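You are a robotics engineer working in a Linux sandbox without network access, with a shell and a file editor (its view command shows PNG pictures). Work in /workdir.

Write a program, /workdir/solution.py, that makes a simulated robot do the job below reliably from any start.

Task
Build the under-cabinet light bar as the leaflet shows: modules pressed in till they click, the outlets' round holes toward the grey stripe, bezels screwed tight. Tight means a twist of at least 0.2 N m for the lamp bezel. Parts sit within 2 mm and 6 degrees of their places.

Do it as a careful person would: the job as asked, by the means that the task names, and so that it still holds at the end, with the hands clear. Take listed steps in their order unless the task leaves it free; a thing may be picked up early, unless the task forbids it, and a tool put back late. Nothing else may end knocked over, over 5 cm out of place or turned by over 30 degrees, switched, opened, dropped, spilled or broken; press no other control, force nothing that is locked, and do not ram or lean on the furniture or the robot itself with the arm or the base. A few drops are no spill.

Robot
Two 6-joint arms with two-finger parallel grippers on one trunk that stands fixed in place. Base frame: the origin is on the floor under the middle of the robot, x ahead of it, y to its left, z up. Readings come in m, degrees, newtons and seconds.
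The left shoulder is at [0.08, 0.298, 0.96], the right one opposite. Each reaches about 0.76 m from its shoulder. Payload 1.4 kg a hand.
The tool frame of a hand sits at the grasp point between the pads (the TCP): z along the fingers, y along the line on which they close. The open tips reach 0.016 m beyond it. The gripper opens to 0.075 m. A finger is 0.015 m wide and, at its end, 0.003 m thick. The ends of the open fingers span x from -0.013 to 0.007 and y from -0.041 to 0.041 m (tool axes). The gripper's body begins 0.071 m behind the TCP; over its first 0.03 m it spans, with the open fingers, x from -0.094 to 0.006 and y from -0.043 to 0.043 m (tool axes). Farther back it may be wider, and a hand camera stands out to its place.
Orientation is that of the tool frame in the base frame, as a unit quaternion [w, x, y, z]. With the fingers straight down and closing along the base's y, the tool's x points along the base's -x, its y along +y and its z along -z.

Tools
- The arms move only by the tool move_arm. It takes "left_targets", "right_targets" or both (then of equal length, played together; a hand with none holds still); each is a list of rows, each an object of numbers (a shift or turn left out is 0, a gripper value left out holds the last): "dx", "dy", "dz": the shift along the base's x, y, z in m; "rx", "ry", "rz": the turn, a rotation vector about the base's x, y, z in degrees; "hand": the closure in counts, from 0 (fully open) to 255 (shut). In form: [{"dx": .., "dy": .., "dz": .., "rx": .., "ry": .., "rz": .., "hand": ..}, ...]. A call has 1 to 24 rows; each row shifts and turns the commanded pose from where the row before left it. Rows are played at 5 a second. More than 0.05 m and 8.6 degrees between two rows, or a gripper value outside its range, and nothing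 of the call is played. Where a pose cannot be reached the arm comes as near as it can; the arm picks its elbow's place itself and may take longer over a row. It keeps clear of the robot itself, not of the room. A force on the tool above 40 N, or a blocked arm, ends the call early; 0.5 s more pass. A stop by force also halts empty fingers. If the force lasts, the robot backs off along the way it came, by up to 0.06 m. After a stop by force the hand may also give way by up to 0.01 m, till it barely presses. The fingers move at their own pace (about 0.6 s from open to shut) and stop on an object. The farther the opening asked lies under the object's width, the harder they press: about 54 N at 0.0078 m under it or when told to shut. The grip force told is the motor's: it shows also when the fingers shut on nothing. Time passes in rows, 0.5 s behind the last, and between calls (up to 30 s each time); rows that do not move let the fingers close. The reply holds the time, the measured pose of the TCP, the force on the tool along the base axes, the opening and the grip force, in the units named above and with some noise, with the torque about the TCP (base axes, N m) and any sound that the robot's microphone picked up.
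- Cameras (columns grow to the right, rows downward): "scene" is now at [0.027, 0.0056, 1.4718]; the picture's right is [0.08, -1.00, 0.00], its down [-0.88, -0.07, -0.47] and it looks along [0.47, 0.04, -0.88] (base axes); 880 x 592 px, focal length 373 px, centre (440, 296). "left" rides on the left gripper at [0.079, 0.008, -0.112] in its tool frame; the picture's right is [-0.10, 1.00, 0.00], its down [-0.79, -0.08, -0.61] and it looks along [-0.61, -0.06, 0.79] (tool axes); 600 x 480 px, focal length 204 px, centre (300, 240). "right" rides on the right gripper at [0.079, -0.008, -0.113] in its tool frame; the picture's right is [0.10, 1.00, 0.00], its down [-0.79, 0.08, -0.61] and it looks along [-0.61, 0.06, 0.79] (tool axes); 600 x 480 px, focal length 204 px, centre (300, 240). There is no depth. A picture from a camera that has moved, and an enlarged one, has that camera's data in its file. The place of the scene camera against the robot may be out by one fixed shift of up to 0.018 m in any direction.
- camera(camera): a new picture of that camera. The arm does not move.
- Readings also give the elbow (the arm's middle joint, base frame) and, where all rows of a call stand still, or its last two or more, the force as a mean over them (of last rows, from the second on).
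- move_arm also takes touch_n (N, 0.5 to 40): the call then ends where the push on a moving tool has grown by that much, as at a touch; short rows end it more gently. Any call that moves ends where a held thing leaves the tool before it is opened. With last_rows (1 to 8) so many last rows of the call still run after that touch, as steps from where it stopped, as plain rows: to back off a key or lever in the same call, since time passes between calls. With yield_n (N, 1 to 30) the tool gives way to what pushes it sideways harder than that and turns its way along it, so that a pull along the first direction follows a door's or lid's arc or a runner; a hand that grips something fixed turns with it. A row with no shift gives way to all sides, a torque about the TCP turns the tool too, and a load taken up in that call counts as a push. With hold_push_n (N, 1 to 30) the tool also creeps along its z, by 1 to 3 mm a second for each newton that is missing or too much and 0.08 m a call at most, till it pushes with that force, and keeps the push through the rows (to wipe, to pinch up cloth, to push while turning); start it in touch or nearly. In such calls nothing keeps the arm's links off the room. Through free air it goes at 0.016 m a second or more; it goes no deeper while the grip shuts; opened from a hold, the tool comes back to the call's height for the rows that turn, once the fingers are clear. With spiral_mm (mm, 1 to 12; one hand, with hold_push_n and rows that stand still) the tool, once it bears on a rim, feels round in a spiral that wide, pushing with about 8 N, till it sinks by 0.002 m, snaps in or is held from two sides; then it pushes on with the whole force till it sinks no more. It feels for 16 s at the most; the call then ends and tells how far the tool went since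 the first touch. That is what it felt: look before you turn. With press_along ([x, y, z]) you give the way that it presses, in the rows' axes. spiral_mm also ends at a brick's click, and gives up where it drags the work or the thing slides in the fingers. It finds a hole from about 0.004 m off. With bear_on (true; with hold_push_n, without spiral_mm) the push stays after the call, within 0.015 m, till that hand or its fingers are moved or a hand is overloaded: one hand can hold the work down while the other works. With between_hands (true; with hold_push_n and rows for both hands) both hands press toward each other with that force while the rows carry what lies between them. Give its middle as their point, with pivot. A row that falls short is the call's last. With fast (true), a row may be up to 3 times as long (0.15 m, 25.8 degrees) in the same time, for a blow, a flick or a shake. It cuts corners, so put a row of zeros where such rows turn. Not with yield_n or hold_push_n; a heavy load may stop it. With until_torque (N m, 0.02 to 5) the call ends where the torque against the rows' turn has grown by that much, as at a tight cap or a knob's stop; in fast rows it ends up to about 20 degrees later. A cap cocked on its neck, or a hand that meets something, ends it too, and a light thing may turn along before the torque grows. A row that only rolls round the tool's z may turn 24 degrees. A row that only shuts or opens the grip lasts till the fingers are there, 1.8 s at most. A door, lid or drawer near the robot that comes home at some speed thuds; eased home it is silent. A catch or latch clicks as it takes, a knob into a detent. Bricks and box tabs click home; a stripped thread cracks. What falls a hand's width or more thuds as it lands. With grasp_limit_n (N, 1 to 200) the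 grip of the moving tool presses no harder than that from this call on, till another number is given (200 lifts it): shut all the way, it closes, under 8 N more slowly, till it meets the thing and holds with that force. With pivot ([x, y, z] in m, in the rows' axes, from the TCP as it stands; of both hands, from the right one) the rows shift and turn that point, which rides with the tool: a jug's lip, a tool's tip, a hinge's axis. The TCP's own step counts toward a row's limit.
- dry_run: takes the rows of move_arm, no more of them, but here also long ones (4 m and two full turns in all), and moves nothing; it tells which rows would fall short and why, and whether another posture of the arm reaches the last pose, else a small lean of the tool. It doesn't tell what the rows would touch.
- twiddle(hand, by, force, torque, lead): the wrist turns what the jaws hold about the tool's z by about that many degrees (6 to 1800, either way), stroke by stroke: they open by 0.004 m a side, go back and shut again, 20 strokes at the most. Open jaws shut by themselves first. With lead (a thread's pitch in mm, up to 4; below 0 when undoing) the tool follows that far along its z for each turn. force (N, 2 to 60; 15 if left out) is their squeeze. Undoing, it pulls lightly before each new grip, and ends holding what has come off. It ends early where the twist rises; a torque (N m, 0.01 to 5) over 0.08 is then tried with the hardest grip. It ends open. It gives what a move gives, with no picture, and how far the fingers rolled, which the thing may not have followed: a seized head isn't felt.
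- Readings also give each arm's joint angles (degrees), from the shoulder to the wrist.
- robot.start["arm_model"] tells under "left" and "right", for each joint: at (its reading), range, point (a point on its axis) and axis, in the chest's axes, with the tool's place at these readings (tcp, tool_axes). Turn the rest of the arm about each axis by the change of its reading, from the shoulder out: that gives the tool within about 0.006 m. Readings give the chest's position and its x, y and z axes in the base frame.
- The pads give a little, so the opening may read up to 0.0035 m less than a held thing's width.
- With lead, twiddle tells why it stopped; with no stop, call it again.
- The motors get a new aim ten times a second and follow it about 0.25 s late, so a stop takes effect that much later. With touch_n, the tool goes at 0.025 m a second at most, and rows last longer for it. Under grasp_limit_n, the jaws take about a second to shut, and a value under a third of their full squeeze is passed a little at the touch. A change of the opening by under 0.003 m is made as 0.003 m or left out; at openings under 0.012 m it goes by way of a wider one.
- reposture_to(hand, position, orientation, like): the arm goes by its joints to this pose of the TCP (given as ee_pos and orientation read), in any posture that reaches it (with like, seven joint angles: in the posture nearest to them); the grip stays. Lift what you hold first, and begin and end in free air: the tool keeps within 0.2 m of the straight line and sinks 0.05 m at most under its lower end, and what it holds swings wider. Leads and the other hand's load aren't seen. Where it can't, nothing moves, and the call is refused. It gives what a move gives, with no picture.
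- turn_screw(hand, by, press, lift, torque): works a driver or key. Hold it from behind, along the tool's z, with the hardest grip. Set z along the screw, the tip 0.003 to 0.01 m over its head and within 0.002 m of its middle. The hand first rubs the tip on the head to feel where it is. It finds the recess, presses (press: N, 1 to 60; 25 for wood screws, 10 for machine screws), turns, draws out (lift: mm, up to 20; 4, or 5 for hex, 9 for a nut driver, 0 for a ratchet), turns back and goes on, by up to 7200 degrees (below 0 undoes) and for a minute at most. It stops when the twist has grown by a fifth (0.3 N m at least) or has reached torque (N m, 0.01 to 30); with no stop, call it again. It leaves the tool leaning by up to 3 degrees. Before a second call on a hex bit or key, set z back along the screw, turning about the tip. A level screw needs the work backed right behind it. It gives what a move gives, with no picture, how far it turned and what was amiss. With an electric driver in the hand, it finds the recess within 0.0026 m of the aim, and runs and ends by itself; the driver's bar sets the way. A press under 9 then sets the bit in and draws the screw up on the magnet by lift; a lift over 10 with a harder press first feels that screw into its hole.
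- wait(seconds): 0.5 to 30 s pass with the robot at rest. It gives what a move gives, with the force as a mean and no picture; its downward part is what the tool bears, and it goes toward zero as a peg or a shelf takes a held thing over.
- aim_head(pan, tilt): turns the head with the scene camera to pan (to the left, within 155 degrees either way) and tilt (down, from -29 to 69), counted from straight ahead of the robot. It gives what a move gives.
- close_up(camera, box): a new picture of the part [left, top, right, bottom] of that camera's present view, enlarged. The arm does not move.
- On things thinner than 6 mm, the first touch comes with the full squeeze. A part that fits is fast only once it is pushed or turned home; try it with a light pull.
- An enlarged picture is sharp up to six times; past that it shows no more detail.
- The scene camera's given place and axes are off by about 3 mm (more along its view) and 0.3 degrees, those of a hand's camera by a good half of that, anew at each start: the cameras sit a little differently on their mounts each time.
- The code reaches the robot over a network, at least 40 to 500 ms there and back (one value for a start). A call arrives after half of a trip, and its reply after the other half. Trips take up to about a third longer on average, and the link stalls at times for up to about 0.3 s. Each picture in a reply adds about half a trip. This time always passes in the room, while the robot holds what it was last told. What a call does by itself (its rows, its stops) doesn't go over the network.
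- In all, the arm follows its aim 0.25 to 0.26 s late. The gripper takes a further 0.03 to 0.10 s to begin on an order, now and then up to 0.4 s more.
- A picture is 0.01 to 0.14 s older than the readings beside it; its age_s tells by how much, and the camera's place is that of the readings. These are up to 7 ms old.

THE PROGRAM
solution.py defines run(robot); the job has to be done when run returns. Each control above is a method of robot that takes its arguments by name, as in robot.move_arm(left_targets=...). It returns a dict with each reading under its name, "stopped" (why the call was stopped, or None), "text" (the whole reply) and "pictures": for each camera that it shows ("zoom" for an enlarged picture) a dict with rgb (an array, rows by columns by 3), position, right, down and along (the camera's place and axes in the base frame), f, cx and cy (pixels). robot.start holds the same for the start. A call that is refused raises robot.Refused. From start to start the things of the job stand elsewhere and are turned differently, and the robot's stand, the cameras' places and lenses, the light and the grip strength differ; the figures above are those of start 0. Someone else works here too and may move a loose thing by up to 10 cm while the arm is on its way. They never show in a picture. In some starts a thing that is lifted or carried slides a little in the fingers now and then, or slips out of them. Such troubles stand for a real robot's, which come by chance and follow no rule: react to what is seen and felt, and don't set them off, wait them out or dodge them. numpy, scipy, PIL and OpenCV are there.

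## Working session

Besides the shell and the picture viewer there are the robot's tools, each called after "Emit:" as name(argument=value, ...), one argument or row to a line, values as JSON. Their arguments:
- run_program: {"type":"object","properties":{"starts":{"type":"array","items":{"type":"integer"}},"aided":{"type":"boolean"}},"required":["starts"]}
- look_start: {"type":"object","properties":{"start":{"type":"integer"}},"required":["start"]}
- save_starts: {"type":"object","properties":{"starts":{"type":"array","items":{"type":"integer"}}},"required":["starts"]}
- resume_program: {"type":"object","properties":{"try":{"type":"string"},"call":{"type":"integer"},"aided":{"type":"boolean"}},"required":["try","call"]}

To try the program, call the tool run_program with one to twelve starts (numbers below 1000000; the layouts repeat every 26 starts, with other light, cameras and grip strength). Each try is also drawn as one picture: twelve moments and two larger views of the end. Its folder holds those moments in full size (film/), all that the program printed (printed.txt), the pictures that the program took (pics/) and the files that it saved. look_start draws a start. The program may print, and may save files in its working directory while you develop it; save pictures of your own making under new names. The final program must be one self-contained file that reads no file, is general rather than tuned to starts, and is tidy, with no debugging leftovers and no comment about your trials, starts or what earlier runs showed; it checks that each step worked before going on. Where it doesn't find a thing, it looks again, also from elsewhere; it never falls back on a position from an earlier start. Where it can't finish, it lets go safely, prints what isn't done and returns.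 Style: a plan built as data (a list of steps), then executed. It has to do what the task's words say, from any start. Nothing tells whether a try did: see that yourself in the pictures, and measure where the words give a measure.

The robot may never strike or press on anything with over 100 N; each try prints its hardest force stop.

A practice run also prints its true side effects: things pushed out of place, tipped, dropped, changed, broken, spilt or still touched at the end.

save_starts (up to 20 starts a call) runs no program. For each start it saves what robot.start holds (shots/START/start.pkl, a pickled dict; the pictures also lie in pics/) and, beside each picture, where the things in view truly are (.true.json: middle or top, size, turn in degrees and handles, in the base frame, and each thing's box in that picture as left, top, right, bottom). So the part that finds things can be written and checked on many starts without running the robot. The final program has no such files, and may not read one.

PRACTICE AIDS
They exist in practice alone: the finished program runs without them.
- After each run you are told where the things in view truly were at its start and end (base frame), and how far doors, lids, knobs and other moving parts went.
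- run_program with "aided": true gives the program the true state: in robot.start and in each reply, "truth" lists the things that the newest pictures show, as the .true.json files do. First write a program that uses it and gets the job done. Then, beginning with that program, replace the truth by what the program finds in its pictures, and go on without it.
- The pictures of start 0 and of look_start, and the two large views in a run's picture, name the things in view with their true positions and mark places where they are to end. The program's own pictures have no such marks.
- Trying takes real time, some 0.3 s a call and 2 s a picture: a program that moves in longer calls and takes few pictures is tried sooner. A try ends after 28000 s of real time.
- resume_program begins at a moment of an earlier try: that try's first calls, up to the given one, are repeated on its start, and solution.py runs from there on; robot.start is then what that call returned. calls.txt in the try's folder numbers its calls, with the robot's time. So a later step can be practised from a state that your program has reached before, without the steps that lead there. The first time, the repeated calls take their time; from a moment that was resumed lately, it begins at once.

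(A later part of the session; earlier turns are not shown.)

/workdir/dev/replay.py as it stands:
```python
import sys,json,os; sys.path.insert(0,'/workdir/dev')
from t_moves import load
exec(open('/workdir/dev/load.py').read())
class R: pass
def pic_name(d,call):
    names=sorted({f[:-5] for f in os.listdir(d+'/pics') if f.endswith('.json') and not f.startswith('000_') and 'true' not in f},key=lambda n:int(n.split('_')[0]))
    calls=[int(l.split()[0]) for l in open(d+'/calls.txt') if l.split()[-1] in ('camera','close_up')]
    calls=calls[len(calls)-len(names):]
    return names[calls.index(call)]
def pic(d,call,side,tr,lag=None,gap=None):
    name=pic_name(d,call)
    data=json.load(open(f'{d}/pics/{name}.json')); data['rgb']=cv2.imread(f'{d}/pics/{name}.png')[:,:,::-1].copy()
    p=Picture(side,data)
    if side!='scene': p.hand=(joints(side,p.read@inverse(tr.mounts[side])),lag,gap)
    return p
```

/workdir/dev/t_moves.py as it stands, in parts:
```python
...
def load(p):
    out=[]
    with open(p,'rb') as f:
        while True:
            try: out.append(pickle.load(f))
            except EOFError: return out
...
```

```bash
cd /workdir; cat src/i_handler.py src/k_main.py
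```

```text
# ---------------------------------------------------------------- taking up and setting down

GRIP = {"cover": 40, "reflector": 25, "lens": 25, "bezel": 25}
FULL_GRIP = 200


def squeezed(form, held):
    """Where a part ends up in the tool frame once the pads have squared and centred it."""
    closing = held[1, :3] * (1, 1, 0)
    if form not in ROUND:
        closing[0 if form in ONE_WAY else abs(closing[:2]).argmin()] = 0
    swing = np.cross(held[:3, :3] @ unit(closing), (0, 1, 0))
    rotation = rot(unit(swing) * math.asin(min(1.0, norm(swing)))) @ held[:3, :3]
    pinch = np.array([0, 0, PINCH_HEIGHT[form] + 4]) * MM
    return frame(apply(held, pinch) * (1, 0, 1) - rotation @ pinch, rotation)


def likeliest_form(tracker, picture, part):
    """The form and pose that account for the most edges; what was thought so far counts a little more."""
    view, options = overhead([picture], tracker.camera(picture)), []
    blockers = [(tracker.built, inverse(view.read) @ tracker.bar(), 1 * MM)]
    for _, guess in [(0, part), *match_forms(view, part.kind, *part.middle[:2], 24, blockers)]:
        probe = tracker.twin()
        probe.follow(WHOLE.get(guess.form, SHAPES[guess.form]), guess.pose, (3, 3, 0.3, 1, 1, 4))
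        share = probe.fit([picture], "part", 6, least=0.3)
        merit = (share - 1 / 3) * probe.edges(picture, "part")[:, 7].sum()
        log("  examine", guess.form, rel(guess.pose)[[0, 1, 5]], "%.2f %.2f %.1f" % (_, share, merit))  #D
        options.append((merit * (1.1 if guess.form == part.form else 1) + 5 * (guess is part), guess.form, probe.part()))
    return max(options, key=lambda option: option[0])[1:]


class Handler(Bench):
    """Takes parts up and sets them down."""

    def __init__(self, robot):
        super().__init__(robot)
        self.held, self.held_gap = None, 0.0

    def sight(self, arm, part):
        """Finds a loose part exactly. Tells whether it lies as was thought."""
        rolls = (0,) if part.form in ROUND else (-6, -3, 0, 3, 6)
        picture, share, _ = self.look(arm, 14, wide=True, rolls=rolls)
        if share < FOUND:
            self.missed.append(part)
            if part.standing:
                part.checked = False
            else:
                self.parts.remove(part)
            raise Trouble(f"the {part.kind} isn't where it was")
        pose = self.tracker.part()
        sense = facing(part.form, picture, self.tracker.seen(picture, "part"))
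        log("  sighted", part.form, rel(inverse(part.pose) @ pose), "facing %.2f" % sense)  #D
        moved, part.pose = norm(pose[:3, 3] - part.pose[:3, 3]), pose
        return part.weigh(sense) and part.sure and moved < 10 * MM

    def watch(self, part):
        unrest = (0.1, 0, 0) if part.standing else (1, 1.5, 1.5) if part.form in FALLS else (3, 4, 4)
        self.tracker.follow(SHAPES[part.form], part.pose, (6, 6, *unrest, 0 if part.form in ROUND else 5))

    def examine(self, arm, part):
        """Tries all the ways in which a part can lie. It is checked once that bears out what was thought."""
        tracker = self.tracker
        tracker.forget()
        tracker.fit([arm.picture()], "bar", 8, least=0.7)
        picture = arm.picture(apply(inverse(tracker.camera(arm.view())), part.middle), 0.07)
        stash(self, part, picture)  #D
        form, pose = likeliest_form(tracker, picture, part)
        part.checked, part.belief = form == part.form, 0.0
        part.form, part.pose = form, upright(*pose[:2, 3], TABLE_Z, yaw_of(pose))

    def inspect(self, part):
        """Looks at a part from close by till it is clear how it lies and which way it faces.

        If that stays in doubt, the likeliest way is taken; taking it up and fitting it then put that to the test.
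        """
        axis = part.pose[:3, 1] if part.form == "cover" else None
        for side, pose in itertools.islice(self.viewpoints(part.pose, axis), 5):
            arm = self.call_up(side)
            arm.spread(OPEN)
            self.travel(arm, pose)
            if not part.checked:
                self.examine(arm, part)
            self.watch(part)
            self.sight(arm, part)
            if part.sure:
                return
        log("  GUESSED", part.form)  #D
        part.checked, part.belief = True, 0.6

    def take(self, part, grasp):
        """Takes up a part. Returns the arm, or nothing if the part turned out to lie otherwise."""
        arm, tracker, form = self.call_up(grasp.side), self.tracker, part.form
        hold = grasp_pose(form, grasp.heading, grasp.tilt, grasp.bank)
        away = turn(2, grasp.heading) @ turn(0, grasp.bank)[:, 2]
        top = height_of(form) - PINCH_HEIGHT[form] * MM
        square = not (grasp.bank or skew_of(form, grasp.heading))

        def tool(up):
            return tracker.part() @ shifted(hold, up * away)

        self.watch(part)
        arm.spread(grasp.opening)
        self.travel(arm, tool(top + 22 * MM))
        if not self.sight(arm, part):
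            return None
        self.settle(arm, tool(top + 6 * MM), (4, 2.5, 5))
        arm.go(tool(0), 5 * MM)
        self.look(arm, 3)
        self.settle(arm, tool(0), (3, 3.5, 3.5 if form in FALLS else 1.7))
        if not square:
            arm.shut(6)
        arm.shut(GRIP.get(part.kind, FULL_GRIP))
        log("  shut", "%.1f" % (arm.gap * 1000))  #D
        if not -4.5 * MM < arm.gap - width_of(form, grasp.heading) < 2 * MM:
            part.checked = False
            raise Trouble(f"the fingers didn't get hold of the {part.kind}")
        spread = (1.5, 1.5, 1.5, 1.5, 1.5, 1.5) if square else (6, 4, 4, 4, 8, 4)
        tracker.follow(SHAPES[form], squeezed(form, inverse(arm.pose()) @ tracker.part()), spread, arm.side)
        self.parts.remove(part)
        self.held, self.held_gap = part, arm.gap
        arm.rise(25 * MM)
        self.check_hold(arm, 4 if square else 12)
        return arm

    def settle(self, arm, pose, within):
        """Comes down on a pose till the tool is so near (mm): along the heading, the closing line and upward."""
        axes = np.array([np.cross(pose[:3, 1], (0, 0, 1)), pose[:3, 1], (0, 0, 1)])
        for tries in range(7):
            miss = axes @ (arm.pose() - pose)[:3, 3] / MM
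            log("  settle", miss)  #D
            if (abs(miss) < np.array(within) * (1 + 0.2 * max(0, tries - 1))).all():
                return
            if miss[2] < -0.7 * within[2]:
                arm.go(raised(pose, 8 * MM), 6 * MM, rest=1)
            arm.go(pose, 6 * MM)
        raise Trouble(f"the {arm.side} hand doesn't come to rest where it should")

    def find_held(self, arm, span=4):
        """Finds how the part lies in the fingers now, and tells whether that worked."""
        if self.look(arm, span)[1] >= 0.55:
            return True
        self.tracker.loosen(PART_STATE, (5, 5, 5, 6, 6, 6))
        return self.look(arm, 14, rolls=(-10, 0, 10))[1] >= FOUND

    def check_hold(self, arm, span=4):
        if arm.gap < self.held_gap - 5 * MM or not self.find_held(arm, span):
            raise Trouble(f"the {self.held.kind} isn't in the fingers as it should be")

    def tool_for(self, pose):
        """The tool's pose that gives the held part this one."""
        return pose @ inverse(self.tracker.part())

    def release(self, arm, by=9 * MM):
        """Lets go; the tracker goes on following the part."""
        tracker = self.tracker
        arm.relax()
        pose = arm.pose() @ tracker.part()
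        arm.spread(min(OPEN, arm.gap + by))
        tracker.follow(tracker.shape, pose, (1.5, 1.5, 1.5, 2, 2, 2))
        self.held = None

    def set_down(self, arm, place):
        part, tracker = self.held, self.tracker
        self.travel(arm, self.tool_for(raised(place, 16 * MM)))
        tracker.loosen(PART_STATE, np.ones(6))
        self.find_held(arm)
        arm.go(self.tool_for(raised(place, 3 * MM)), 4 * MM, rest=1)
        arm.bear([(self.tool_for(place), force * DOWN) for force in (1, 2, 3)], tracker.part()[:3, 3], rest=2)
        self.release(arm, OPENING[part.form] * MM - arm.gap)
        pose = tracker.part()
        log("  set down", rel(inverse(place) @ pose))  #D
        part.checked &= lean_of(place) < 5
        if lean_of(place) > 45 and part.form in FALLS:
            then = FALLS[part.form].then
            part.form, pose = then, pose @ SHAPES[part.form].rest @ inverse(SHAPES[then].rest)
        part.pose = upright(*pose[:2, 3], TABLE_Z, yaw_of(pose))
        self.parts.append(part)
        arm.rise(TABLE_Z + height_of(part.form) + 31 * MM - arm.pose()[2, 3])

    def put_by(self, arm, step):
        """Sets the held part down where it can be taken up well; a fallen one turned, if this hold allows it."""
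        room, bar, form, held = self.room(), self.tracker.bar(), self.held.form, self.tracker.part()
        if form in FALLS:
            costs, places = turn_costs(room, arm.side, form, bar, inverse(held)[None])
            log("  turn cost %.1f" % costs.min(initial=NOWHERE))  #D
            if costs.min(initial=NOWHERE) < NOWHERE:
                return self.set_down(arm, places[costs.argmin()])
        onward = onward_costs(room, step, form, bar)
        for lean in (0, 6, 12, 20):
            cost, place = choose_spot(room, bar, arm.side, form, held, onward, lean)
            if lean: log("  LEAN", lean, cost)  #D
            if cost < NOWHERE:
                return self.set_down(arm, place)
        log("  ANY SPOT")  #D
        return self.set_down(arm, any_spot(room, bar, arm.side, form, held))

    def choose(self, step):
        """The part that suits a step best, and the grasp for it."""
        bar, options = self.tracker.bar(), []
        for part in self.parts:
            if part.kind == step.kind:
                room = self.room(without=part)
                grasp = choose_grasp(room, part.form, part.pose, onward_costs(room, step, part.form, bar))
                options.append((grasp.cost - 6 * part.pose[1, 3], part, grasp))
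        if not options:
            raise Trouble(f"no {step.kind} was found")
        _, part, grasp = min(options, key=lambda option: option[0])
        log("choose", part.form, rel(part.pose)[[0, 1, 5]], grasp.side, np.array([grasp.cost, grasp.opening * 1000, *grasp[3:]]))  #D
        return part, grasp

    def draw_nearer(self, part):
        """Lays the shut fingers on a part that can't be grasped where it is, and draws it toward the robot."""
        cost, side, touch, shift = choose_drag(self.room(without=part), part.form, part.pose)
        log("drag", side, "%.1f" % cost, rel(touch), shift * 1000)  #D
        if cost >= NOWHERE / 2:
            raise Trouble(f"the {part.kind} is out of reach")
        arm, place = self.call_up(side), part.pose[:3, 3]
        arm.spread(0)
        self.watch(part)
        self.travel(arm, raised(touch, 25 * MM))
        self.sight(arm, part)
        touch = shifted(touch, self.tracker.part()[:3, 3] - place)
        self.settle(arm, raised(touch, 8 * MM), (4, 3, 5))
        arm.go(touch, 3 * MM, rest=0)
        arm.bear([(raised(touch, -2 * MM), force * DOWN) for force in (1, 2, 3)], TIP, rest=2)
        log("  touch", (arm.pose() - touch)[:3, 3] * 1000)  #D
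        way = arm.line(shifted(touch, shift + 2 * MM * DOWN), step=3 * MM)
        arm.play(arm.rows(way, TIP, 3.5 * DOWN + 1.5 * unit(shift)) + [{}] * 2)
        log("  drawn", (arm.pose() - touch)[:3, 3] * 1000)  #D
        arm.relax()
        arm.rise(35 * MM)
        self.survey()

    def go_for(self, part, grasp):
        """Does what comes next to get a part into a hand. Returns the arm once it holds the part."""
        if not part.sure:
            return self.inspect(part)
        return self.draw_nearer(part) if grasp.cost >= NOWHERE else self.take(part, grasp)

    def hemmed_in(self):
        """The parts that could later be reached only close over loosely stacked ones, with grasps for now."""
        bar, anyhow = self.tracker.bar(), dict.fromkeys(SIDES, 0)
        for part in self.parts:
            if part.pose[0, 3] > bar[0, 3] and part.form in (*LOOSE, "bezel"):
                now, later = (choose_grasp(room, part.form, part.pose, anyhow)
                              for room in (self.room(part), self.room(part, [(STACKS, bar)])))
                if now.cost >= NOWHERE or later.cost > now.cost + 2.5:
                    log("gather", part.kind, rel(part.pose)[:2], now.cost, later.cost)  #D
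                    yield part, now

    def gather(self, steps):
        """Brings the hemmed-in parts before the housing."""
        for _ in range(12):
            part, grasp = next(self.hemmed_in(), (None, None))
            if part is None:
                return
            if arm := self.go_for(part, grasp):
                self.put_by(arm, next(step for step in reversed(steps) if step.kind == part.kind))

    def fetch(self, step):
        """Gets a part into a hand such that it can be fitted. Returns the arm and the seat, turned to suit."""
        for _ in range(16):
            part, grasp = self.choose(step)
            arm = self.go_for(part, grasp)
            if arm is None:
                continue
            if part.form in FALLS:
                self.put_by(arm, step)
                continue
            room, bar, folds = self.room(), self.tracker.bar(), SYMMETRY[step.kind]
            turns = np.array([upright(0, 0, 0, 360 * k / folds) for k in range(folds)])
            costs = mount_costs(room, arm.side, step, bar, turns @ inverse(self.tracker.part()))
            allowed = detour_cost(step.kind, onward_costs(room, step, step.kind, bar))
            allowed += (grasp.tilt / 30) ** 2 + 1 + 3 * part.set_downs
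            log("  mount cost %.1f of %.1f" % (costs.min(), allowed), "held", rel(inverse(grasp_pose(step.kind, grasp.heading - skew_of(step.kind, grasp.heading), grasp.tilt)) @ inverse(self.tracker.part())))  #D
            deep = apply(inverse(self.tracker.part()), TIP)[2] < LOWEST_PINCH.get(step.kind, 0) * MM
            if costs.min() < allowed and not (deep or grasp.bank or skew_of(step.kind, grasp.heading)):
                return arm, step.seat @ turns[costs.argmin()]
            self.put_by(arm, step)
            part.set_downs += 1
        raise Trouble(f"no good hold on the {step.kind} was found")
# ---------------------------------------------------------------- the job

MOST_TROUBLES = 14


class Builder(Fitter):
    """Carries out the plan's steps, and picks up again after whatever goes wrong."""

    def __init__(self, robot, plan):
        super().__init__(robot)
        self.plan, self.step = plan, plan[0]
        self.done, self.placed = set(), {}
        self.troubles, self.doubts = collections.Counter(), collections.Counter()
        self.informed = False

    def open_steps(self):
        return [step for step in self.plan if step.name not in self.done]

    def done_steps(self, but=None):
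        return [step for step in self.plan if step.name in self.done and step is not but]

    def take_stock(self):
        self.tracker.built = assembled(self.done_steps())
        self.needed = collections.Counter(step.kind for step in self.open_steps() if step.name not in self.placed)

    def build(self):
        while steps := self.open_steps():
            try:
                if not self.informed:
                    self.regain()
                self.carry_out(steps[0])
                ckpt(self, len(self.done))  #D
            except (Trouble, self.robot.Refused) as trouble:
                print(f"{steps[0].name}: {trouble}")
                self.informed = False
                self.mishaps.append(self.arm.pose())
                self.troubles[steps[0].name] += 1
                if isinstance(trouble, Astray):
                    self.give_up_seat()
                ckpt(self, "t%d" % sum(self.troubles.values()))  #D
                if self.troubles[steps[0].name] >= MOST_TROUBLES:
                    return

    def carry_out(self, step):
        log("=====", step.name)  #D
        self.step = step
        if step.name in self.placed:
            self.return_to(step)
        else:
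            for arm in self.arms.values():
                arm.clicks = 0
            if step.kind in ("lamp", "reflector"):
                self.gather(self.plan)
            arm, seat = self.fetch(step)
            if step.base:
                self.check_base(arm, seat, step.base)
            step.place(self, arm, step.kind, seat)
            self.placed[step.name] = seat
        step.secure(self, self.arm, step.kind, self.placed[step.name])
        del self.placed[step.name]
        self.done.add(step.name)
        self.tracker.forget()
        self.take_stock()

    def check_base(self, arm, seat, base):
        """Takes up the step beneath again, if its part doesn't seem to lie as it was left."""
        if self.doubts[base.name] < 2 and not self.still_lies(arm, seat, base, self.done_steps(but=base)):
            self.doubts[base.name] += 1
            self.done.remove(base.name)
            self.placed[base.name] = base.seat
            raise Trouble(f"the {base.name} needs another look")

    def return_to(self, step):
        """Makes sure that a part that was left in its seat is still there."""
        seat, inside = self.placed[step.name], ENTRIES[step.kind].inside
        side, pose = next(self.viewpoints(self.tracker.bar() @ seat))
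        arm = self.call_up(side)
        arm.spread(OPEN)
        self.travel(arm, pose)
        play = (2, 2, inside / 2 + 1, 4, 4, 2)
        if step.kind in LOOSE or self.clicks:
            return
        if not self.inspect_seat(arm, step.kind, seat, play, inside + 0.5, inside / 3):
            raise Astray(f"the {step.kind} lies askew")

    def give_up_seat(self):
        """The part is to be taken up again from where it lies."""
        if self.tracker.holder == "bar":
            self.parts.append(Part(self.step.kind, self.tracker.bar() @ self.tracker.part(), checked=True))
        del self.placed[self.step.name]

    def free_hand(self):
        """Lets go of whatever is held where it can't fall, and lifts the hand clear."""
        arm, step = self.arm, self.step
        arm.note(self.robot.wait(seconds=1))
        if self.held and arm.gap < self.held_gap - 5 * MM:
            log("LOST", self.held.kind, rel(arm.pose() @ self.tracker.part()))  #D
            if self.held.kind == step.kind and norm(self.offset(arm, step.seat)[:2, 3]) < 25 * MM:
                self.placed[step.name] = step.seat
            self.held = None
            self.tracker.forget()
        if self.held and self.held.kind == step.kind and self.entered(arm, step.kind, step.seat, 1.5):
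            self.placed[step.name] = step.seat
            self.release(arm)
        elif self.held:
            self.put_by(arm, next(other for other in [step, *self.plan] if other.kind == self.held.kind))
        else:
            arm.spread(min(OPEN, arm.gap + 8 * MM))
        if arm.pose()[2, 3] < BAR_Z + 0.07:
            arm.rise(30 * MM)

    def regain(self):
        """Frees the hands and finds out anew where everything is."""
        self.free_hand()
        self.take_stock()
        if not self.calibrated:
            self.calibrate()
        self.survey()
        self.informed = True
        if not self.done and not self.troubles: ckpt(self, 0)  #D

    def withdraw(self):
        """Leaves both hands empty and clear of the work."""
        for _ in range(3):
            try:
                self.free_hand()
                if self.calibrated:
                    self.park(self.arm)
                return
            except (Trouble, self.robot.Refused) as trouble:
                print(f"withdrawing: {trouble}")


def make_plan():
    """The leaflet's steps. Seats are in the housing's axes: x away from the grey stripe, y to the left."""
    def seat(y, z, yaw=0):
        return upright(0, y * MM, z * MM, yaw)

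    cover, click = (Fitter.slide_on, Fitter.push_flush), (Fitter.press_in, Fitter.click_home)
    plan = [Step("left end cover", "cover", seat(222.75, -30), *cover),
            Step("right end cover", "cover", seat(-222.75, -30, 180), *cover)]
    modules = [("first outlet", "outlet"), ("second outlet", "outlet"), ("USB module", "usb"), ("switch", "switch")]
    plan += [Step(name, kind, seat(y, -21.2, 180), *click) for (name, kind), y in zip(modules, POCKETS)]
    for kind, z, *how in (("lamp", 0, *click), ("reflector", 16.5, Fitter.lay_in, Fitter.check_lying),
                          ("lens", 23, Fitter.lay_on, Fitter.check_lying),
                          ("bezel", 0, Fitter.put_over, Fitter.screw_tight)):
        bases = plan[-3:] if plan[-1].kind in LOOSE else [None] * 3
        plan += [Step(f"{where} {kind}", kind, seat(y, z), *how, base)
                 for where, y, base in zip(("left", "middle", "right"), SOCKETS, bases)]
    return plan


def run(robot):
    builder = Builder(robot, make_plan())
    builder.build()
    builder.withdraw()
    left = [step.name for step in builder.open_steps()]
    print(f"Not done: {', '.join(left)}." if left else "The light bar is built.")
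```

```bash
cd /workdir; cat src/j_fitter.py; cat /tmp/cal.py /tmp/t_cal.py /tmp/lc.py
```

```text
# ---------------------------------------------------------------- fitting

SIDE_PUSHES = (1.6, 2.3, 3.0, 3.7, 4.4)
NUDGES = [(0, 0), (0, 0), (-1.5, 1.5), (-1.5, -1.5), (1.5, 0), (-2.5, 0)]
PRESSES = (8, 12, 16, 19, 22, 25, 28, 31, 34)
FEEL = 3.0
TIGHT = 0.3


class Astray(Trouble):
    """A part that was let go isn't in its seat."""


class Fitter(Handler):
    """Fits parts to the housing."""

    @property
    def clicks(self):
        return sum(arm.clicks for arm in self.arms.values())

    def offset(self, arm, seat):
        """The followed part's pose in its seat's axes."""
        tracker = self.tracker
        if tracker.holder == "bar":
            return inverse(seat) @ tracker.part()
        return inverse(tracker.bar() @ seat) @ arm.pose() @ tracker.part()

    def depth(self, arm, seat):
        """How many mm the part still has to sink."""
        return self.offset(arm, seat)[2, 3] / MM

    def within(self, arm, seat, depth, aside=2.5, lean=5):
        """Whether the part is over its seat and no more than so many mm short of it."""
        offset = self.offset(arm, seat)
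        near = -3 * MM < offset[2, 3] < depth * MM and norm(offset[:2, 3]) < aside * MM and lean_of(offset) < lean
        return near and self.tracker.shape is not None

    def entered(self, arm, kind, seat, slack=0.0):
        """Whether the held part is well in its seat."""
        entry = ENTRIES[kind]
        return self.clicks > 0 or self.within(arm, seat, entry.inside, entry.aside + slack, 2 * entry.aside)

    def look_at_work(self, arm, span=4):
        """Finds the housing and the followed part in one look."""
        tracker = self.tracker
        tracker.loosen(BAR_STATE, NUDGED)
        tracker.loosen(PART_STATE, np.ones(6) * bool(self.held))
        picture, part, housing = self.look(arm, span, wide=True)
        if housing < HOUSING_FOUND:
            raise Trouble("the housing isn't where it was")
        if self.held and part < 0.55:
            self.check_hold(arm)
        elif self.held and self.held.kind == "outlet" and facing("outlet", picture, tracker.seen(picture, "part")) < -0.4:
            raise Trouble("the outlet faces the wrong way")
        return part

    def approach(self, arm, pose):
        if norm((arm.pose() - pose)[:2, 3]) > 15 * MM or apart(arm.pose(), pose)[1] > 12:
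            self.travel(arm, pose)
        else:
            arm.go(pose, 6 * MM)

    def still_lies(self, arm, seat, base, others):
        """Tells, with the next part in hand, whether the loose part that it is to cover is in its seat."""
        tracker = self.tracker
        self.travel(arm, self.tool_for(raised(tracker.bar() @ seat, (ENTRIES[self.held.kind].height + 42) * MM)))
        self.look_at_work(arm)
        probe = tracker.twin()
        probe.built = assembled(others).joined(tracker.shape, inverse(tracker.bar()) @ arm.pose() @ tracker.part())
        probe.follow(SHAPES[base.kind], base.seat, (1, 1, 0.7, 1.5, 1.5, 0), "bar")
        picture = arm.picture(apply(probe.seen(arm.view(), "part"), (0, 0, 0)), 0.04)
        share = probe.fit([picture], "part", 2, least=FOUND)
        offset = inverse(base.seat) @ probe.part()
        led = colours(picture, probe.seen(picture, "bar") @ upright(*base.seat[:2, 3], 0), patch((-4, 4), (-4, 4), 20.6))
        yellow = np.median(tint(led, np.zeros(3))[2])
        shown(probe, [picture], share, 0, False)  #D
        log("  beneath", base.kind, "%.2f yellow %.2f" % (share, yellow), rel(offset))  #D
        covered = base.kind == "reflector" or yellow < 0.22
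        return covered and share >= FOUND and norm(offset[:3, 3]) < 2.5 * MM and lean_of(offset) < 5

    def lean_in(self, arm, kind, seat, nudge):
        """Dips one edge of the part into its seat, slides it till it meets the wall, and rights it."""
        tracker, entry = self.tracker, ENTRIES[kind]
        axes = tracker.bar()[:3, :3]
        lead, inboard = outward(arm.side, tracker.bar() @ seat), np.zeros(3)
        if kind in MODULES:
            lead = axes @ unit(np.sign(lead @ axes) * (1, 1, 0))
        if kind == "cover":
            lead, inboard = axes[:, 0] * np.sign(axes[0, 0]), -np.sign(seat[1, 3]) * axes[:, 1]
        aside = (nudge[0] * lead + nudge[1] * np.cross((0, 0, 1), lead) * (kind != "cover")) * MM

        def tool(lean, back, up, out=0.0):
            pose = raised(tracker.bar() @ seat, entry.height * MM)
            pose = tipped(pose[:3, 3] + lead * entry.reach * MM, lead, lean * LEAN * np.sign(entry.reach)) @ pose
            return self.tool_for(shifted(pose, aside - (back * lead + up * DOWN + out * inboard) * MM))

        def bear(*keys):
            arm.bear(keys, tracker.part()[:3, 3])
            log("  bear", rel(inverse(frame(rotation=seat[:3, :3].T)) @ self.offset(arm, seat) @ frame(rotation=seat[:3, :3].T)), np.round(keys[-1][1], 1))  #D
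            return (tool(1, -1, -2) - arm.pose())[:3, 3] * (1, 1, 0) / MM, self.depth(arm, seat)

        self.approach(arm, tool(1, entry.back, 14, 4))
        self.look_at_work(arm)
        arm.go(tool(1, entry.back, 4, 4), 3 * MM)
        hug = 1.8 * inboard
        if kind == "cover":
            self.settle(arm, tool(1, entry.back, 2.5, 3), (2.5, 2.5, 2))
            arm.play(arm.rows(arm.line(tool(1, entry.back, 2.5)), tracker.part()[:3, 3], hug) + [{}] * 2)
        else:
            arm.go(tool(1, entry.back, -2), 2 * MM, rest=0)
        left, dipped = bear(*[(tool(1, entry.back, -2), hug + share * FEEL * DOWN) for share in (0.3, 0.6, 1)])
        push = 0 * lead
        for strength in SIDE_PUSHES:
            before = left @ lead
            push = lead if kind == "cover" else unit(left + lead * max(1, 4 - before))
            left, depth = bear((tool(1, 0, -2), hug + strength * push + FEEL * DOWN))
            if depth < dipped - 2.5 or left @ lead < -1.2:
                push = 0 * lead
                break
            if depth < dipped - 0.6 and before - 0.5 < left @ lead < 1.5:
                break
        bear(*[(tool(lean, 0, -2), hug + 1.2 * push + FEEL * DOWN) for lean in (0.67, 0.33, 0)])

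    def sink(self, arm, kind, seat, rock=0.0):
        """Lets the part down as far as it goes easily, rocking it by so many degrees."""
        floor, before = ENTRIES[kind].floor, np.inf
        while floor + 1 < self.depth(arm, seat) < before - 0.7:
            before = self.depth(arm, seat)
            pose = raised(self.tracker.bar() @ seat, max(floor, before - 4) * MM)
            ways = [tipped(pose[:3, 3], turn(2, 90 * k)[0], rock) for k in range(4 if rock else 1)] + [np.eye(4)]
            arm.bear([(self.tool_for(way @ pose), (FEEL + 1 + rock) * DOWN) for way in ways], self.tracker.part()[:3, 3])
            log("  sunk", rel(self.offset(arm, seat)), rock)  #D
        arm.relax()
        self.look_at_work(arm)
        log("  in?", rel(self.offset(arm, seat)))  #D

    def insert(self, arm, kind, seat):
        """Brings the held part well into its seat."""
        entry = ENTRIES[kind]
        for nudge in NUDGES:
            self.lean_in(arm, kind, seat, nudge)
            self.sink(arm, kind, seat)
            if not self.entered(arm, kind, seat) and self.within(arm, seat, entry.height + 2):
                self.sink(arm, kind, seat, rock=2.5)
            if self.entered(arm, kind, seat):
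                return
            arm.rise((entry.height + 8 - self.depth(arm, seat)) * MM, 4 * MM)
        raise Trouble(f"the {kind} doesn't go into its seat")

    def press(self, arm, pose, point, most=PRESSES[-1]):
        """Pushes down harder and harder till there is a click or the arm can do no more."""
        arm.lag[:] = 0
        push, clicks = FEEL * DOWN, self.clicks
        for force in PRESSES:
            harder = arm.firm_push(pose, point, force)
            if self.clicks > clicks or force > most or harder is None:
                break
            if not arm.bear([(pose, (push + harder) / 2), (pose, harder)], point, 2, may_stop=True):
                return
            push = harder
            log("  press", force, push, arm.reply[arm.side + "_ft_force"], (arm.pose() - pose)[:3, 3] * 1000, self.clicks)  #D
        arm.bear([(pose, share * push) for share in (0.6, 0.3, 0)], point, 2)

    def push_home(self, arm, kind, seat, up, most):
        """Presses a part that stands in its seat, so many mm short of home, with the fingertips."""
        tracker, gap = self.tracker, {"cover": 0, "lamp": 24 * MM}.get(kind, 27 * MM)
        top = {"cover": 30, "lamp": 15.6}.get(kind, 32) * MM
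        tip, room = np.array([5, 0, 15.5]) * MM, self.room()
        headings = np.arange(0, 360, 10 if kind in ROUND else 90 if kind in MODULES else 180)
        angles = np.array(list(itertools.product(headings, np.arange(3, 46, 3))))
        poses = np.array([frame((0, 0, top) - attitude(*pair) @ tip, attitude(*pair)) for pair in angles])
        costs = room.cost(arm.side, raised(tracker.bar() @ seat, 4 * MM) @ poses, gap) + (angles[:, 1] / 20) ** 2
        if costs.min() >= NOWHERE:
            raise Trouble(f"the {kind} can't be pressed")

        def tool(height):
            return raised(tracker.bar() @ seat, height * MM) @ poses[costs.argmin()]

        arm.spread(gap)
        self.approach(arm, tool(up + 16))
        self.look_at_work(arm)
        self.settle(arm, tool(up + 5), (3, 1.5, 3))
        arm.go(tool(up), 3 * MM, rest=0)
        for height in np.arange(up, -2, -2):
            arm.bear([(tool(max(0, height)), 4 * DOWN)], tip)
        log("  tips on", angles[costs.argmin()], (arm.pose() - tool(0))[:3, 3] * 1000)  #D
        self.press(arm, tool(0), tip, most)
        arm.rise(30 * MM)

    def inspect_seat(self, arm, kind, seat, play, good, up=0.0, strict=False):
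        """Tells whether a part that was let go is no more than so many mm (good) short of its seat.

        Play is how far it can lie off (mm, degrees). In doubt it is looked at from other sides too;
        if it isn't found at all, the tracker stops following it.
        """
        tracker, seen, play = self.tracker, False, np.array(play, float)
        others = (pose for side, pose in self.viewpoints(tracker.bar() @ seat) if side == arm.side)
        for pose in itertools.chain([None], itertools.islice(others, 2)):
            if pose is not None:
                arm.spread(OPEN)
                self.travel(arm, pose)
            if seen:
                tracker.loosen(PART_STATE, play / 2)
            else:
                play *= 1 if pose is None else 1.8
                tracker.follow(SHAPES[kind], raised(seat, up * MM), play, "bar")
            share = self.look_at_work(arm, 2 * max(play[:3]))
            log("  sits", rel(self.offset(arm, seat)))  #D
            if share >= (CLEAR if strict else FOUND) and self.within(arm, seat, good, 1.8, 3 if strict else 5):
                return True
            seen |= share >= FOUND and self.depth(arm, seat) > -3
        if not seen:
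            tracker.forget()
        return False

    def slide_on(self, arm, kind, seat):
        self.insert(arm, kind, seat)
        self.release(arm)
        arm.rise(30 * MM)
        arm.spread(50 * MM)

    def push_flush(self, arm, kind, seat):
        for most in (12, 22, 0):
            if self.inspect_seat(arm, kind, seat, (0.4, 0.6, 6, 1, 1, 0.5), 1.2 if most == 12 else 1.9, 2):
                return
            if not self.within(arm, seat, 20, 3):
                raise Astray("the cover isn't on its rail")
            if most:
                self.push_home(arm, kind, seat, max(0, self.depth(arm, seat)), most)
                arm.spread(50 * MM)
        raise Trouble("the cover doesn't sit flush")

    def press_in(self, arm, kind, seat):
        self.insert(arm, kind, seat)
        if not self.clicks:
            self.press(arm, self.tool_for(self.tracker.bar() @ seat), self.tracker.part()[:3, 3])
        self.release(arm, 8 * MM)
        arm.rise(30 * MM)

    def click_home(self, arm, kind, seat):
        sits = self.inspect_seat(arm, kind, seat, (0.5, 0.5, 3, 1, 1, 0.5), 5)
        if not sits and not self.clicks:
            raise Astray(f"the {kind} isn't down in its seat")
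        if sits and (not self.clicks or self.depth(arm, seat) > 2.5):
            self.push_home(arm, kind, seat, max(1, self.depth(arm, seat)), 22 if self.clicks else PRESSES[-1])
        if not self.clicks:
            raise Trouble(f"the {kind} hasn't clicked")

    def lay_in(self, arm, kind, seat):
        self.insert(arm, kind, seat)
        arm.bear([(self.tool_for(self.tracker.bar() @ seat), FEEL * DOWN)], self.tracker.part()[:3, 3], 2)
        self.release(arm)
        arm.rise(25 * MM)

    def put_over(self, arm, kind, seat):
        """Lowers the held part straight till it rests, and lets go."""
        tracker, entry = self.tracker, ENTRIES[kind]

        def above(height):
            return self.tool_for(raised(tracker.bar() @ seat, height * MM))

        for _ in range(4):
            self.approach(arm, above(entry.height + 16))
            self.look_at_work(arm)
            self.settle(arm, above(entry.height + 2), (2, 2, 3))
            arm.go(above(entry.floor + 2), 3 * MM, rest=0)
            arm.bear([(above(entry.floor), force * DOWN) for force in (1, 2, 3)], tracker.part()[:3, 3], 2)
            arm.relax()
            self.look_at_work(arm)
            log("  on?", rel(self.offset(arm, seat)))  #D
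            if self.entered(arm, kind, seat):
                return self.release(arm, 15 * MM)
            arm.go(above(entry.height + 6), 4 * MM)
        raise Trouble(f"the {kind} doesn't go onto its seat")

    def lay_on(self, arm, kind, seat):
        self.put_over(arm, kind, seat)
        arm.rise(12 * MM)
        self.line_up(arm, seat)

    def swing(self, arm, place, hold):
        """Turns the open fingers round a place on the housing, till they have this pose in its axes."""
        place = self.tracker.bar() @ place
        back = yaw_of(arm.pose() @ inverse(place @ hold))
        angles = np.linspace(back, 0, 2 + int(abs(back) / 7))
        arm.follow([arm.wanted(place @ upright(0, 0, 0, angle) @ hold) for angle in angles])

    def line_up(self, arm, seat):
        """Shuts the fingers lightly round a lamp and what lies on it, from two sides, to set them in line."""
        tracker, place, opening = self.tracker, upright(*seat[:2, 3], 3 * MM), 58 * MM

        def tool(hold, up=0):
            return raised(tracker.bar() @ place, up * MM) @ hold

        headings, tilt = choose_stroke(self.room(), arm.side, "lamp", tracker.bar() @ place, opening)
        first, second = sorted((grasp_pose("lamp", heading, tilt) for heading in headings[:16][[0, -1]]),
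                               key=lambda hold: apart(arm.pose(), tool(hold))[1])
        log("  line up", headings[0], headings[-1], tilt)  #D
        tracker.follow(tracker.shape, seat, (2, 2, 2, 4, 4, 0), "bar")
        arm.spread(opening)
        self.approach(arm, tool(first, 36))
        self.look_at_work(arm)
        self.settle(arm, tool(first, 27), (3, 2.5, 4))
        arm.go(tool(first), 5 * MM)
        for hold in (first, second):
            if hold is second:
                self.swing(arm, place, hold)
            self.settle(arm, tool(hold), (3, 2.5, 2.5))
            arm.shut(6)
            log("  pinched %.1f" % (arm.gap * 1000))  #D
            arm.spread(opening)
        arm.rise(45 * MM)

    def check_lying(self, arm, kind, seat):
        for strict in (True, True, False):
            if self.inspect_seat(arm, kind, seat, (2, 2, 2, 4, 4, 0), 1.8, strict=strict):
                return
            if not strict or not self.within(arm, seat, 8, 6, 15):
                raise Astray(f"the {kind} lies askew")
            self.line_up(arm, seat)

    def screw_tight(self, arm, kind, seat):
        tracker, place, opening = self.tracker, upright(*seat[:2, 3], 3 * MM), 70 * MM
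        tracker.follow(SHAPES[kind], place, np.zeros(6), "bar")
        headings, tilt = choose_stroke(self.room(), arm.side, kind, tracker.bar() @ place, opening)
        log("  stroke", headings[0], headings[-1], tilt)  #D

        def tool(heading):
            return tracker.bar() @ place @ grasp_pose(kind, heading, tilt)

        arm.spread(opening)
        if norm(arm.pose()[:3, 3] - tool(0)[:3, 3]) > 25 * MM:
            self.travel(arm, tool(headings[0]))
        turned, stops = 0.0, 0
        while stops < 2:
            self.swing(arm, place, grasp_pose(kind, headings[0], tilt))
            tracker.loosen(BAR_STATE, (1, 1, 0.3))
            share = tracker.fit([arm.picture()], "bar", 6, least=0.6)
            arm.shut(22)
            if turned > 1700 or abs(arm.gap - width_of(kind, 0)) > 3 * MM:
                raise Astray("the bezel doesn't come tight")
            start, point = arm.pose(), inverse(grasp_pose(kind, 0, tilt))[:3, 3]
            rows = arm.rows([arm.wanted(tool(heading)) for heading in headings[1:]], point, FEEL * DOWN)
            ran = arm.play(rows + [{}], may_stop=True, until_torque=TIGHT)
            angle = -yaw_of(arm.pose() @ inverse(start))
            turned, stops = turned + angle, 0 if ran else stops + 1 if angle < 20 else 1
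            log("  turned %.0f" % turned, "%.2f" % share, tracker.state[BAR_STATE], "gap %.1f" % (arm.gap * 1000), arm.reply[arm.side + "_ft_torque"], (arm.pose() - tool(headings[-1]))[:3, 3] * 1000)  #D
            arm.relax()
            arm.spread(opening)
        arm.rise(35 * MM)
        if not self.inspect_seat(arm, kind, seat, (0.5, 0.5, 3, 2, 2, 0), 1.9):
            raise Trouble("the bezel is stiff before it is down")
exec(open('/tmp/lc.py').read())
np.set_printoptions(precision=1,linewidth=250,suppress=True)
G={o[0]:o for o in pickle.load(open('/tmp/gauge.pkl','rb'))}
def cal_pics(name):
    d='/workdir/runs/'+name; c=cell(name,0); tr=c.tracker
    calls=[int(l.split()[0]) for l in open(d+'/calls.txt') if l.split()[-1]=='camera'][:13]
    ps=[pic(d,calls[0],'scene',tr)]; last={s:PARK_JOINTS[s] for s in SIDES}; lag={s:np.zeros(6) for s in SIDES}
    for k,call in enumerate(calls[1:]):
        side=SIDES[k%2]; p=pic(d,call,side,tr,None,OPEN); q=p.hand[0]
        lag[side]=np.where(abs(q-last[side])>1,np.sign(q-last[side]),lag[side]); last[side]=q
        p.hand=(q,lag[side].copy(),OPEN); ps.append(p)
    return c,ps
def replay(c,ps,tr):
    tr.mounts=c.tracker.mounts
    tr.place_bar(find_bar(overhead([ps[0]],ps[0].read),BAR),(30,30,5)); tr.fit([ps[0]],'bar',6)
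    fitted=collections.Counter(); sh=[]; fad=[]
    for p in ps[1:]:
        span,rolls=[(40,np.arange(-8,9,2)),(25,np.arange(-6,7,2)),(20,(0,)),(10,(0,))][min(3,fitted[p.camera])]
        tr.arm_moved(p.camera,np.full(6,25.))
        s=tr.fit([p],'bar',span,rolls,least=0.6); fitted[p.camera]+=s>=0.6; sh.append(s); fad.append(tr.state[fading(p.camera)].copy())
    return np.array(sh),np.array(fad)
exec(open('/tmp/cal.py').read())
out=[]
for name in G:
    if name[:3] in ('030','035'): continue
    c,ps=cal_pics(name); true,st=G[name][1:3]
    tr=Tracker(); sh,fad=replay(c,ps,tr)
    S=tr.cov[BAR_STATE,BAR_STATE]; K=tr.cov[:,BAR_STATE]@np.linalg.inv(S+np.diag([.7,.7,.08])**2)
    st=tr.state+K@(true-tr.state[BAR_STATE]); cov=tr.cov-K@tr.cov[BAR_STATE]
    print(name[:3],'%2d'%(int(name[9:])%26),'err',tr.state[BAR_STATE]-true,'L',st[:9],st[57:60],'R',st[21:30],st[60:63],'fade %.3f'%np.sqrt((fad**2).mean()))
    out.append((name,true,tr.state,tr.cov,st,cov))
print('sd',np.sqrt(np.diag(cov))[np.r_[:12,57:60]].round(2).tolist())
pickle.dump(out,open('/tmp/cal1.pkl','wb'))
import sys; sys.path.insert(0,'/workdir/dev')
exec(open('/workdir/dev/replay.py').read())
class Dummy:
    Refused=KeyError
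    start=None
def cell(run,k):
    return restore(Dummy(),'/workdir/runs/%s/ck_%s.pkl'%(run,k))
```

```bash
cd /workdir; cat > /tmp/t_reg.py <<'E'
exec(open('/tmp/lc.py').read())
np.set_printoptions(precision=1,linewidth=250,suppress=True)
out=pickle.load(open('/tmp/cal1.pkl','rb'))
for name,true,s0,c0,st,cov in out:
    print(name[:3],'%2d'%(int(name[9:])%26),'L',st[:9],st[57:60],'R',st[21:30],st[60:63])
print(np.sqrt(np.diag(out[0][5]))[np.r_[:12,57:60]])
import glob
for k in range(0,13):
    try:
        s=pickle.load(open('/workdir/shots/%d/start.pkl'%k,'rb'))
    except Exception as e: print(k,e); continue
    print(k,s['left_joint angles'],s['left_ee_pos'],s['right_joint angles'],s['right_ee_pos'])
E
python /tmp/t_reg.py
```

```text
032  1 L [-0.2 -0.4  0.9  2.1 -0.9  0.1  0.3  0.2  2. ] [13.2 -3.2  1.6] R [-0.7 -0.3  0.  -2.2 -1.3  1.3  0.3  0.2  2.3] [-9.4  0.6  0.2]
032  4 L [-0.5 -1.2 -0.3 -2.1 -2.3  1.4  0.4  0.1  1.9] [-12.3  -2.3  -7.2] R [-0.4 -0.6  0.8 -0.6 -0.2  2.1  0.4  0.2  2.3] [1.9 1.5 1.5]
032  5 L [-0.6 -1.1  0.2  1.2 -2.7  1.   0.3  0.1  1.9] [ 2.9 -4.5 -6.3] R [ 0.  -1.   1.   0.1  0.6 -1.1  0.3  0.2  2. ] [ 3.2  1.7 -0.9]
032  9 L [-0.1 -0.2 -0.1  1.4 -0.9  0.6  0.2  0.1  2.1] [ 3.7 -1.1 -1.4] R [-0.5 -0.  -0.6 -3.  -2.7  2.3  0.3  0.2  2.4] [-15.2  -9.1   1.9]
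034 10 L [ 1.7 -1.5 -1.  -4.   3.6  1.6  0.4  0.1  2.1] [-26.1  -1.2  -9.8] R [ 0.2 -0.4  0.  -0.7  0.5 -0.9  0.4  0.2  2.1] [-2.5  1.4 -1.5]
034 11 L [-0.3 -0.7  0.4 -0.2 -1.4  2.3  0.3  0.2  2.2] [-0.6 -2.4 -1.4] R [-0.  -0.2  0.4 -1.   0.1 -3.2  0.4  0.1  2. ] [-0.9  2.8  2.5]
034  6 L [-0.4 -0.5  0.8  3.2 -1.9 -0.1  0.3  0.2  2. ] [15.7 -2.8 -0.3] R [-0.2 -0.4  0.9  1.  -0.3 -2.4  0.3  0.2  2. ] [7.3 1.8 1.2]
034  8 L [-0.2  0.3 -0.   1.1 -1.1  1.2  0.3  0.2  2.3] [ 5.2 -2.1  2.3] R [ 0.1 -1.1  0.7 -2.4  0.9 -1.   0.4  0.2  2.1] [-8.1  1.4 -1. ]
036 10 L [ 1.5 -1.2 -1.3 -4.   3.5  1.6  0.4  0.1  2.2] [-26.7   0.2  -8.4] R [ 0.   0.1  0.  -1.1  0.3 -1.   0.4  0.2  2.2] [-3.4  1.8  3. ]
036 11 L [-0.2 -0.3  0.5 -0.7 -1.4  2.2  0.3  0.2  2.4] [-1.5 -3.1  1.3] R [ 0.  -0.7 -0.2 -0.4  0.3 -3.4  0.3  0.1  1.9] [-3.1  2.5 -5.4]
036 12 L [-0.1 -0.3  0.4  2.4 -1.2  2.6  0.2  0.2  2.1] [11.1 -3.5 -0.4] R [-0.2  0.   1.1  2.7 -0.2 -1.2  0.2  0.2  2.1] [18.1  2.   2.2]
036  0 L [-0.2 -0.5 -0.2 -0.4 -1.7  1.4  0.3  0.1  1.9] [-4.6 -3.7 -3.3] R [ 0.9 -1.1  0.4  0.7  2.9 -3.5  0.4  0.1  1.6] [ 3.4  5.4 -4.4]
037  0 L [-0.2 -0.5 -0.2 -0.5 -1.7  1.3  0.3  0.1  1.9] [-5.  -3.3 -2.9] R [ 0.8 -1.   0.6  0.3  2.9 -3.3  0.3  0.2  2. ] [ 1.8  3.8 -2.8]
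037  2 L [-0.2 -0.3 -0.3 -1.8 -0.6  1.2  0.3  0.2  2.2] [-9.1 -0.9  0.8] R [-0.3 -0.   0.6  0.2 -0.2 -2.7  0.3  0.2  2.6] [4.3 3.3 4.1]
037  3 L [-0.3 -0.5  0.5 -0.6 -1.7 -1.2  0.3  0.2  2.3] [-1.9 -1.   1.7] R [-0.2 -0.6  1.3  1.2  0.7  1.7  0.3  0.2  2. ] [9.5 2.1 3.9]
037  7 L [ 0.8 -0.4 -0.8 -0.2  0.8  0.1  0.3  0.1  2.2] [-6.1 -3.2 -5.7] R [-0.7 -0.7 -0.5 -2.9 -1.5  0.9  0.3  0.1  2.2] [-16.3  -2.9  -4.6]
038  7 L [ 0.6  0.1 -0.9 -0.3  1.  -0.2  0.2  0.1  2.3] [-5.9 -0.1 -1.3] R [-0.8 -0.6  0.4 -3.7 -1.5  0.8  0.3  0.2  2.3] [-15.8  -1.3   1.1]
038 10 L [ 1.7 -1.  -1.4 -4.1  3.5  1.7  0.3  0.1  2.3] [-28.5  -1.4  -7.5] R [ 0.1 -0.8  0.3 -1.   0.5 -1.1  0.4  0.2  2.2] [-3.4  2.2 -1.8]
038 11 L [-0.3 -0.7  0.1 -0.1 -1.6  2.2  0.3  0.1  2.1] [-2.3 -3.  -2.9] R [ 0.2 -0.5  0.5 -1.   0.2 -3.1  0.4  0.1  2.1] [-1.   2.   0.7]
038 12 L [ 0.  -0.3  0.4  2.3 -1.2  2.6  0.3  0.1  1.8] [10.  -4.7 -0.5] R [-0.5 -0.9  1.6  2.5  0.1 -1.6  0.1  0.2  2.2] [14.7  2.4 -2. ]
[0.3 0.7 0.9 0.7 0.1 0.3 0.3 0.4 1.4 0.7 1.2 1.  2.3 2.5 3.9]
0 [6.7, 0.8, 0.0, 97.7, 81.4, 89.4, 6.4] [0.2893, 0.2663, 1.0066] [-14.8, 7.2, 0.0, 100.7, 73.1, 90.7, -14.2] [0.3059, -0.3783, 0.9641]
1 [28.1, 11.1, 0.0, 82.5, 85.9, 89.3, 27.6] [0.2983, 0.1473, 1.0231] [34.9, 22.0, 0.0, 81.1, 76.7, 90.2, 34.2] [0.3209, -0.0881, 0.9671]
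2 [12.3, 8.1, 0.0, 91.3, 80.4, 90.5, 12.0] [0.3187, 0.2358, 1.0002] [32.6, 17.8, 0.0, 86.8, 75.1, 90.2, 32.0] [0.3146, -0.1099, 0.9675]
3 [-1.0, 10.5, 0.0, 96.2, 73.2, 90.0, -2.0] [0.3363, 0.3066, 0.9666] [-18.4, 7.0, 0.0, 100.9, 73.0, 90.3, -17.9] [0.3004, -0.3948, 0.9643]
4 [43.4, 15.1, 0.0, 90.2, 74.5, 89.4, 42.9] [0.2632, 0.0641, 0.9679] [14.2, 10.7, 0.0, 88.8, 80.4, 89.3, 13.9] [0.3267, -0.2196, 0.998]
5 [28.6, 11.9, 0.0, 81.6, 86.0, 90.4, 28.2] [0.3015, 0.1461, 1.0223] [-35.4, 5.4, 0.0, 102.7, 72.1, 90.2, -35.0] [0.257, -0.4714, 0.9639]
6 [29.5, 12.8, 0.0, 86.8, 80.1, 89.3, 28.9] [0.3033, 0.1357, 0.996] [30.9, 15.0, 0.0, 90.4, 74.2, 89.3, 30.5] [0.3088, -0.1226, 0.9674]
7 [12.9, 8.7, 0.0, 98.3, 72.7, 90.6, 12.7] [0.3214, 0.2323, 0.9661] [32.7, 18.0, 0.0, 86.6, 75.1, 90.3, 31.9] [0.315, -0.1096, 0.9667]
8 [13.4, 9.4, 0.0, 97.4, 73.0, 90.7, 13.1] [0.3235, 0.2288, 0.9668] [33.5, 19.5, 0.0, 84.4, 75.6, 89.4, 33.0] [0.3171, -0.0989, 0.9676]
9 [6.8, 10.7, 0.0, 95.8, 73.3, 90.1, 6.6] [0.3356, 0.2625, 0.9668] [-22.6, 6.4, 0.0, 101.0, 73.2, 90.2, -22.2] [0.2916, -0.4146, 0.9666]
10 [-31.2, 5.2, 0.0, 93.6, 80.7, 90.6, -30.6] [0.2695, 0.455, 1.0042] [28.6, 11.8, 0.0, 94.6, 73.5, 89.4, 28.5] [0.3013, -0.1425, 0.9667]
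11 [34.3, 21.0, 0.0, 82.4, 76.3, 89.6, 33.7] [0.3194, 0.0918, 0.9677] [13.4, 9.6, 0.0, 97.2, 72.9, 89.8, 13.1] [0.3243, -0.226, 0.9665]
12 [17.9, 15.5, 0.0, 89.9, 74.5, 90.2, 17.5] [0.3429, 0.1959, 0.9668] [-22.7, 6.4, 0.0, 101.7, 73.0, 90.2, -22.3] [0.289, -0.4144, 0.9637]
```

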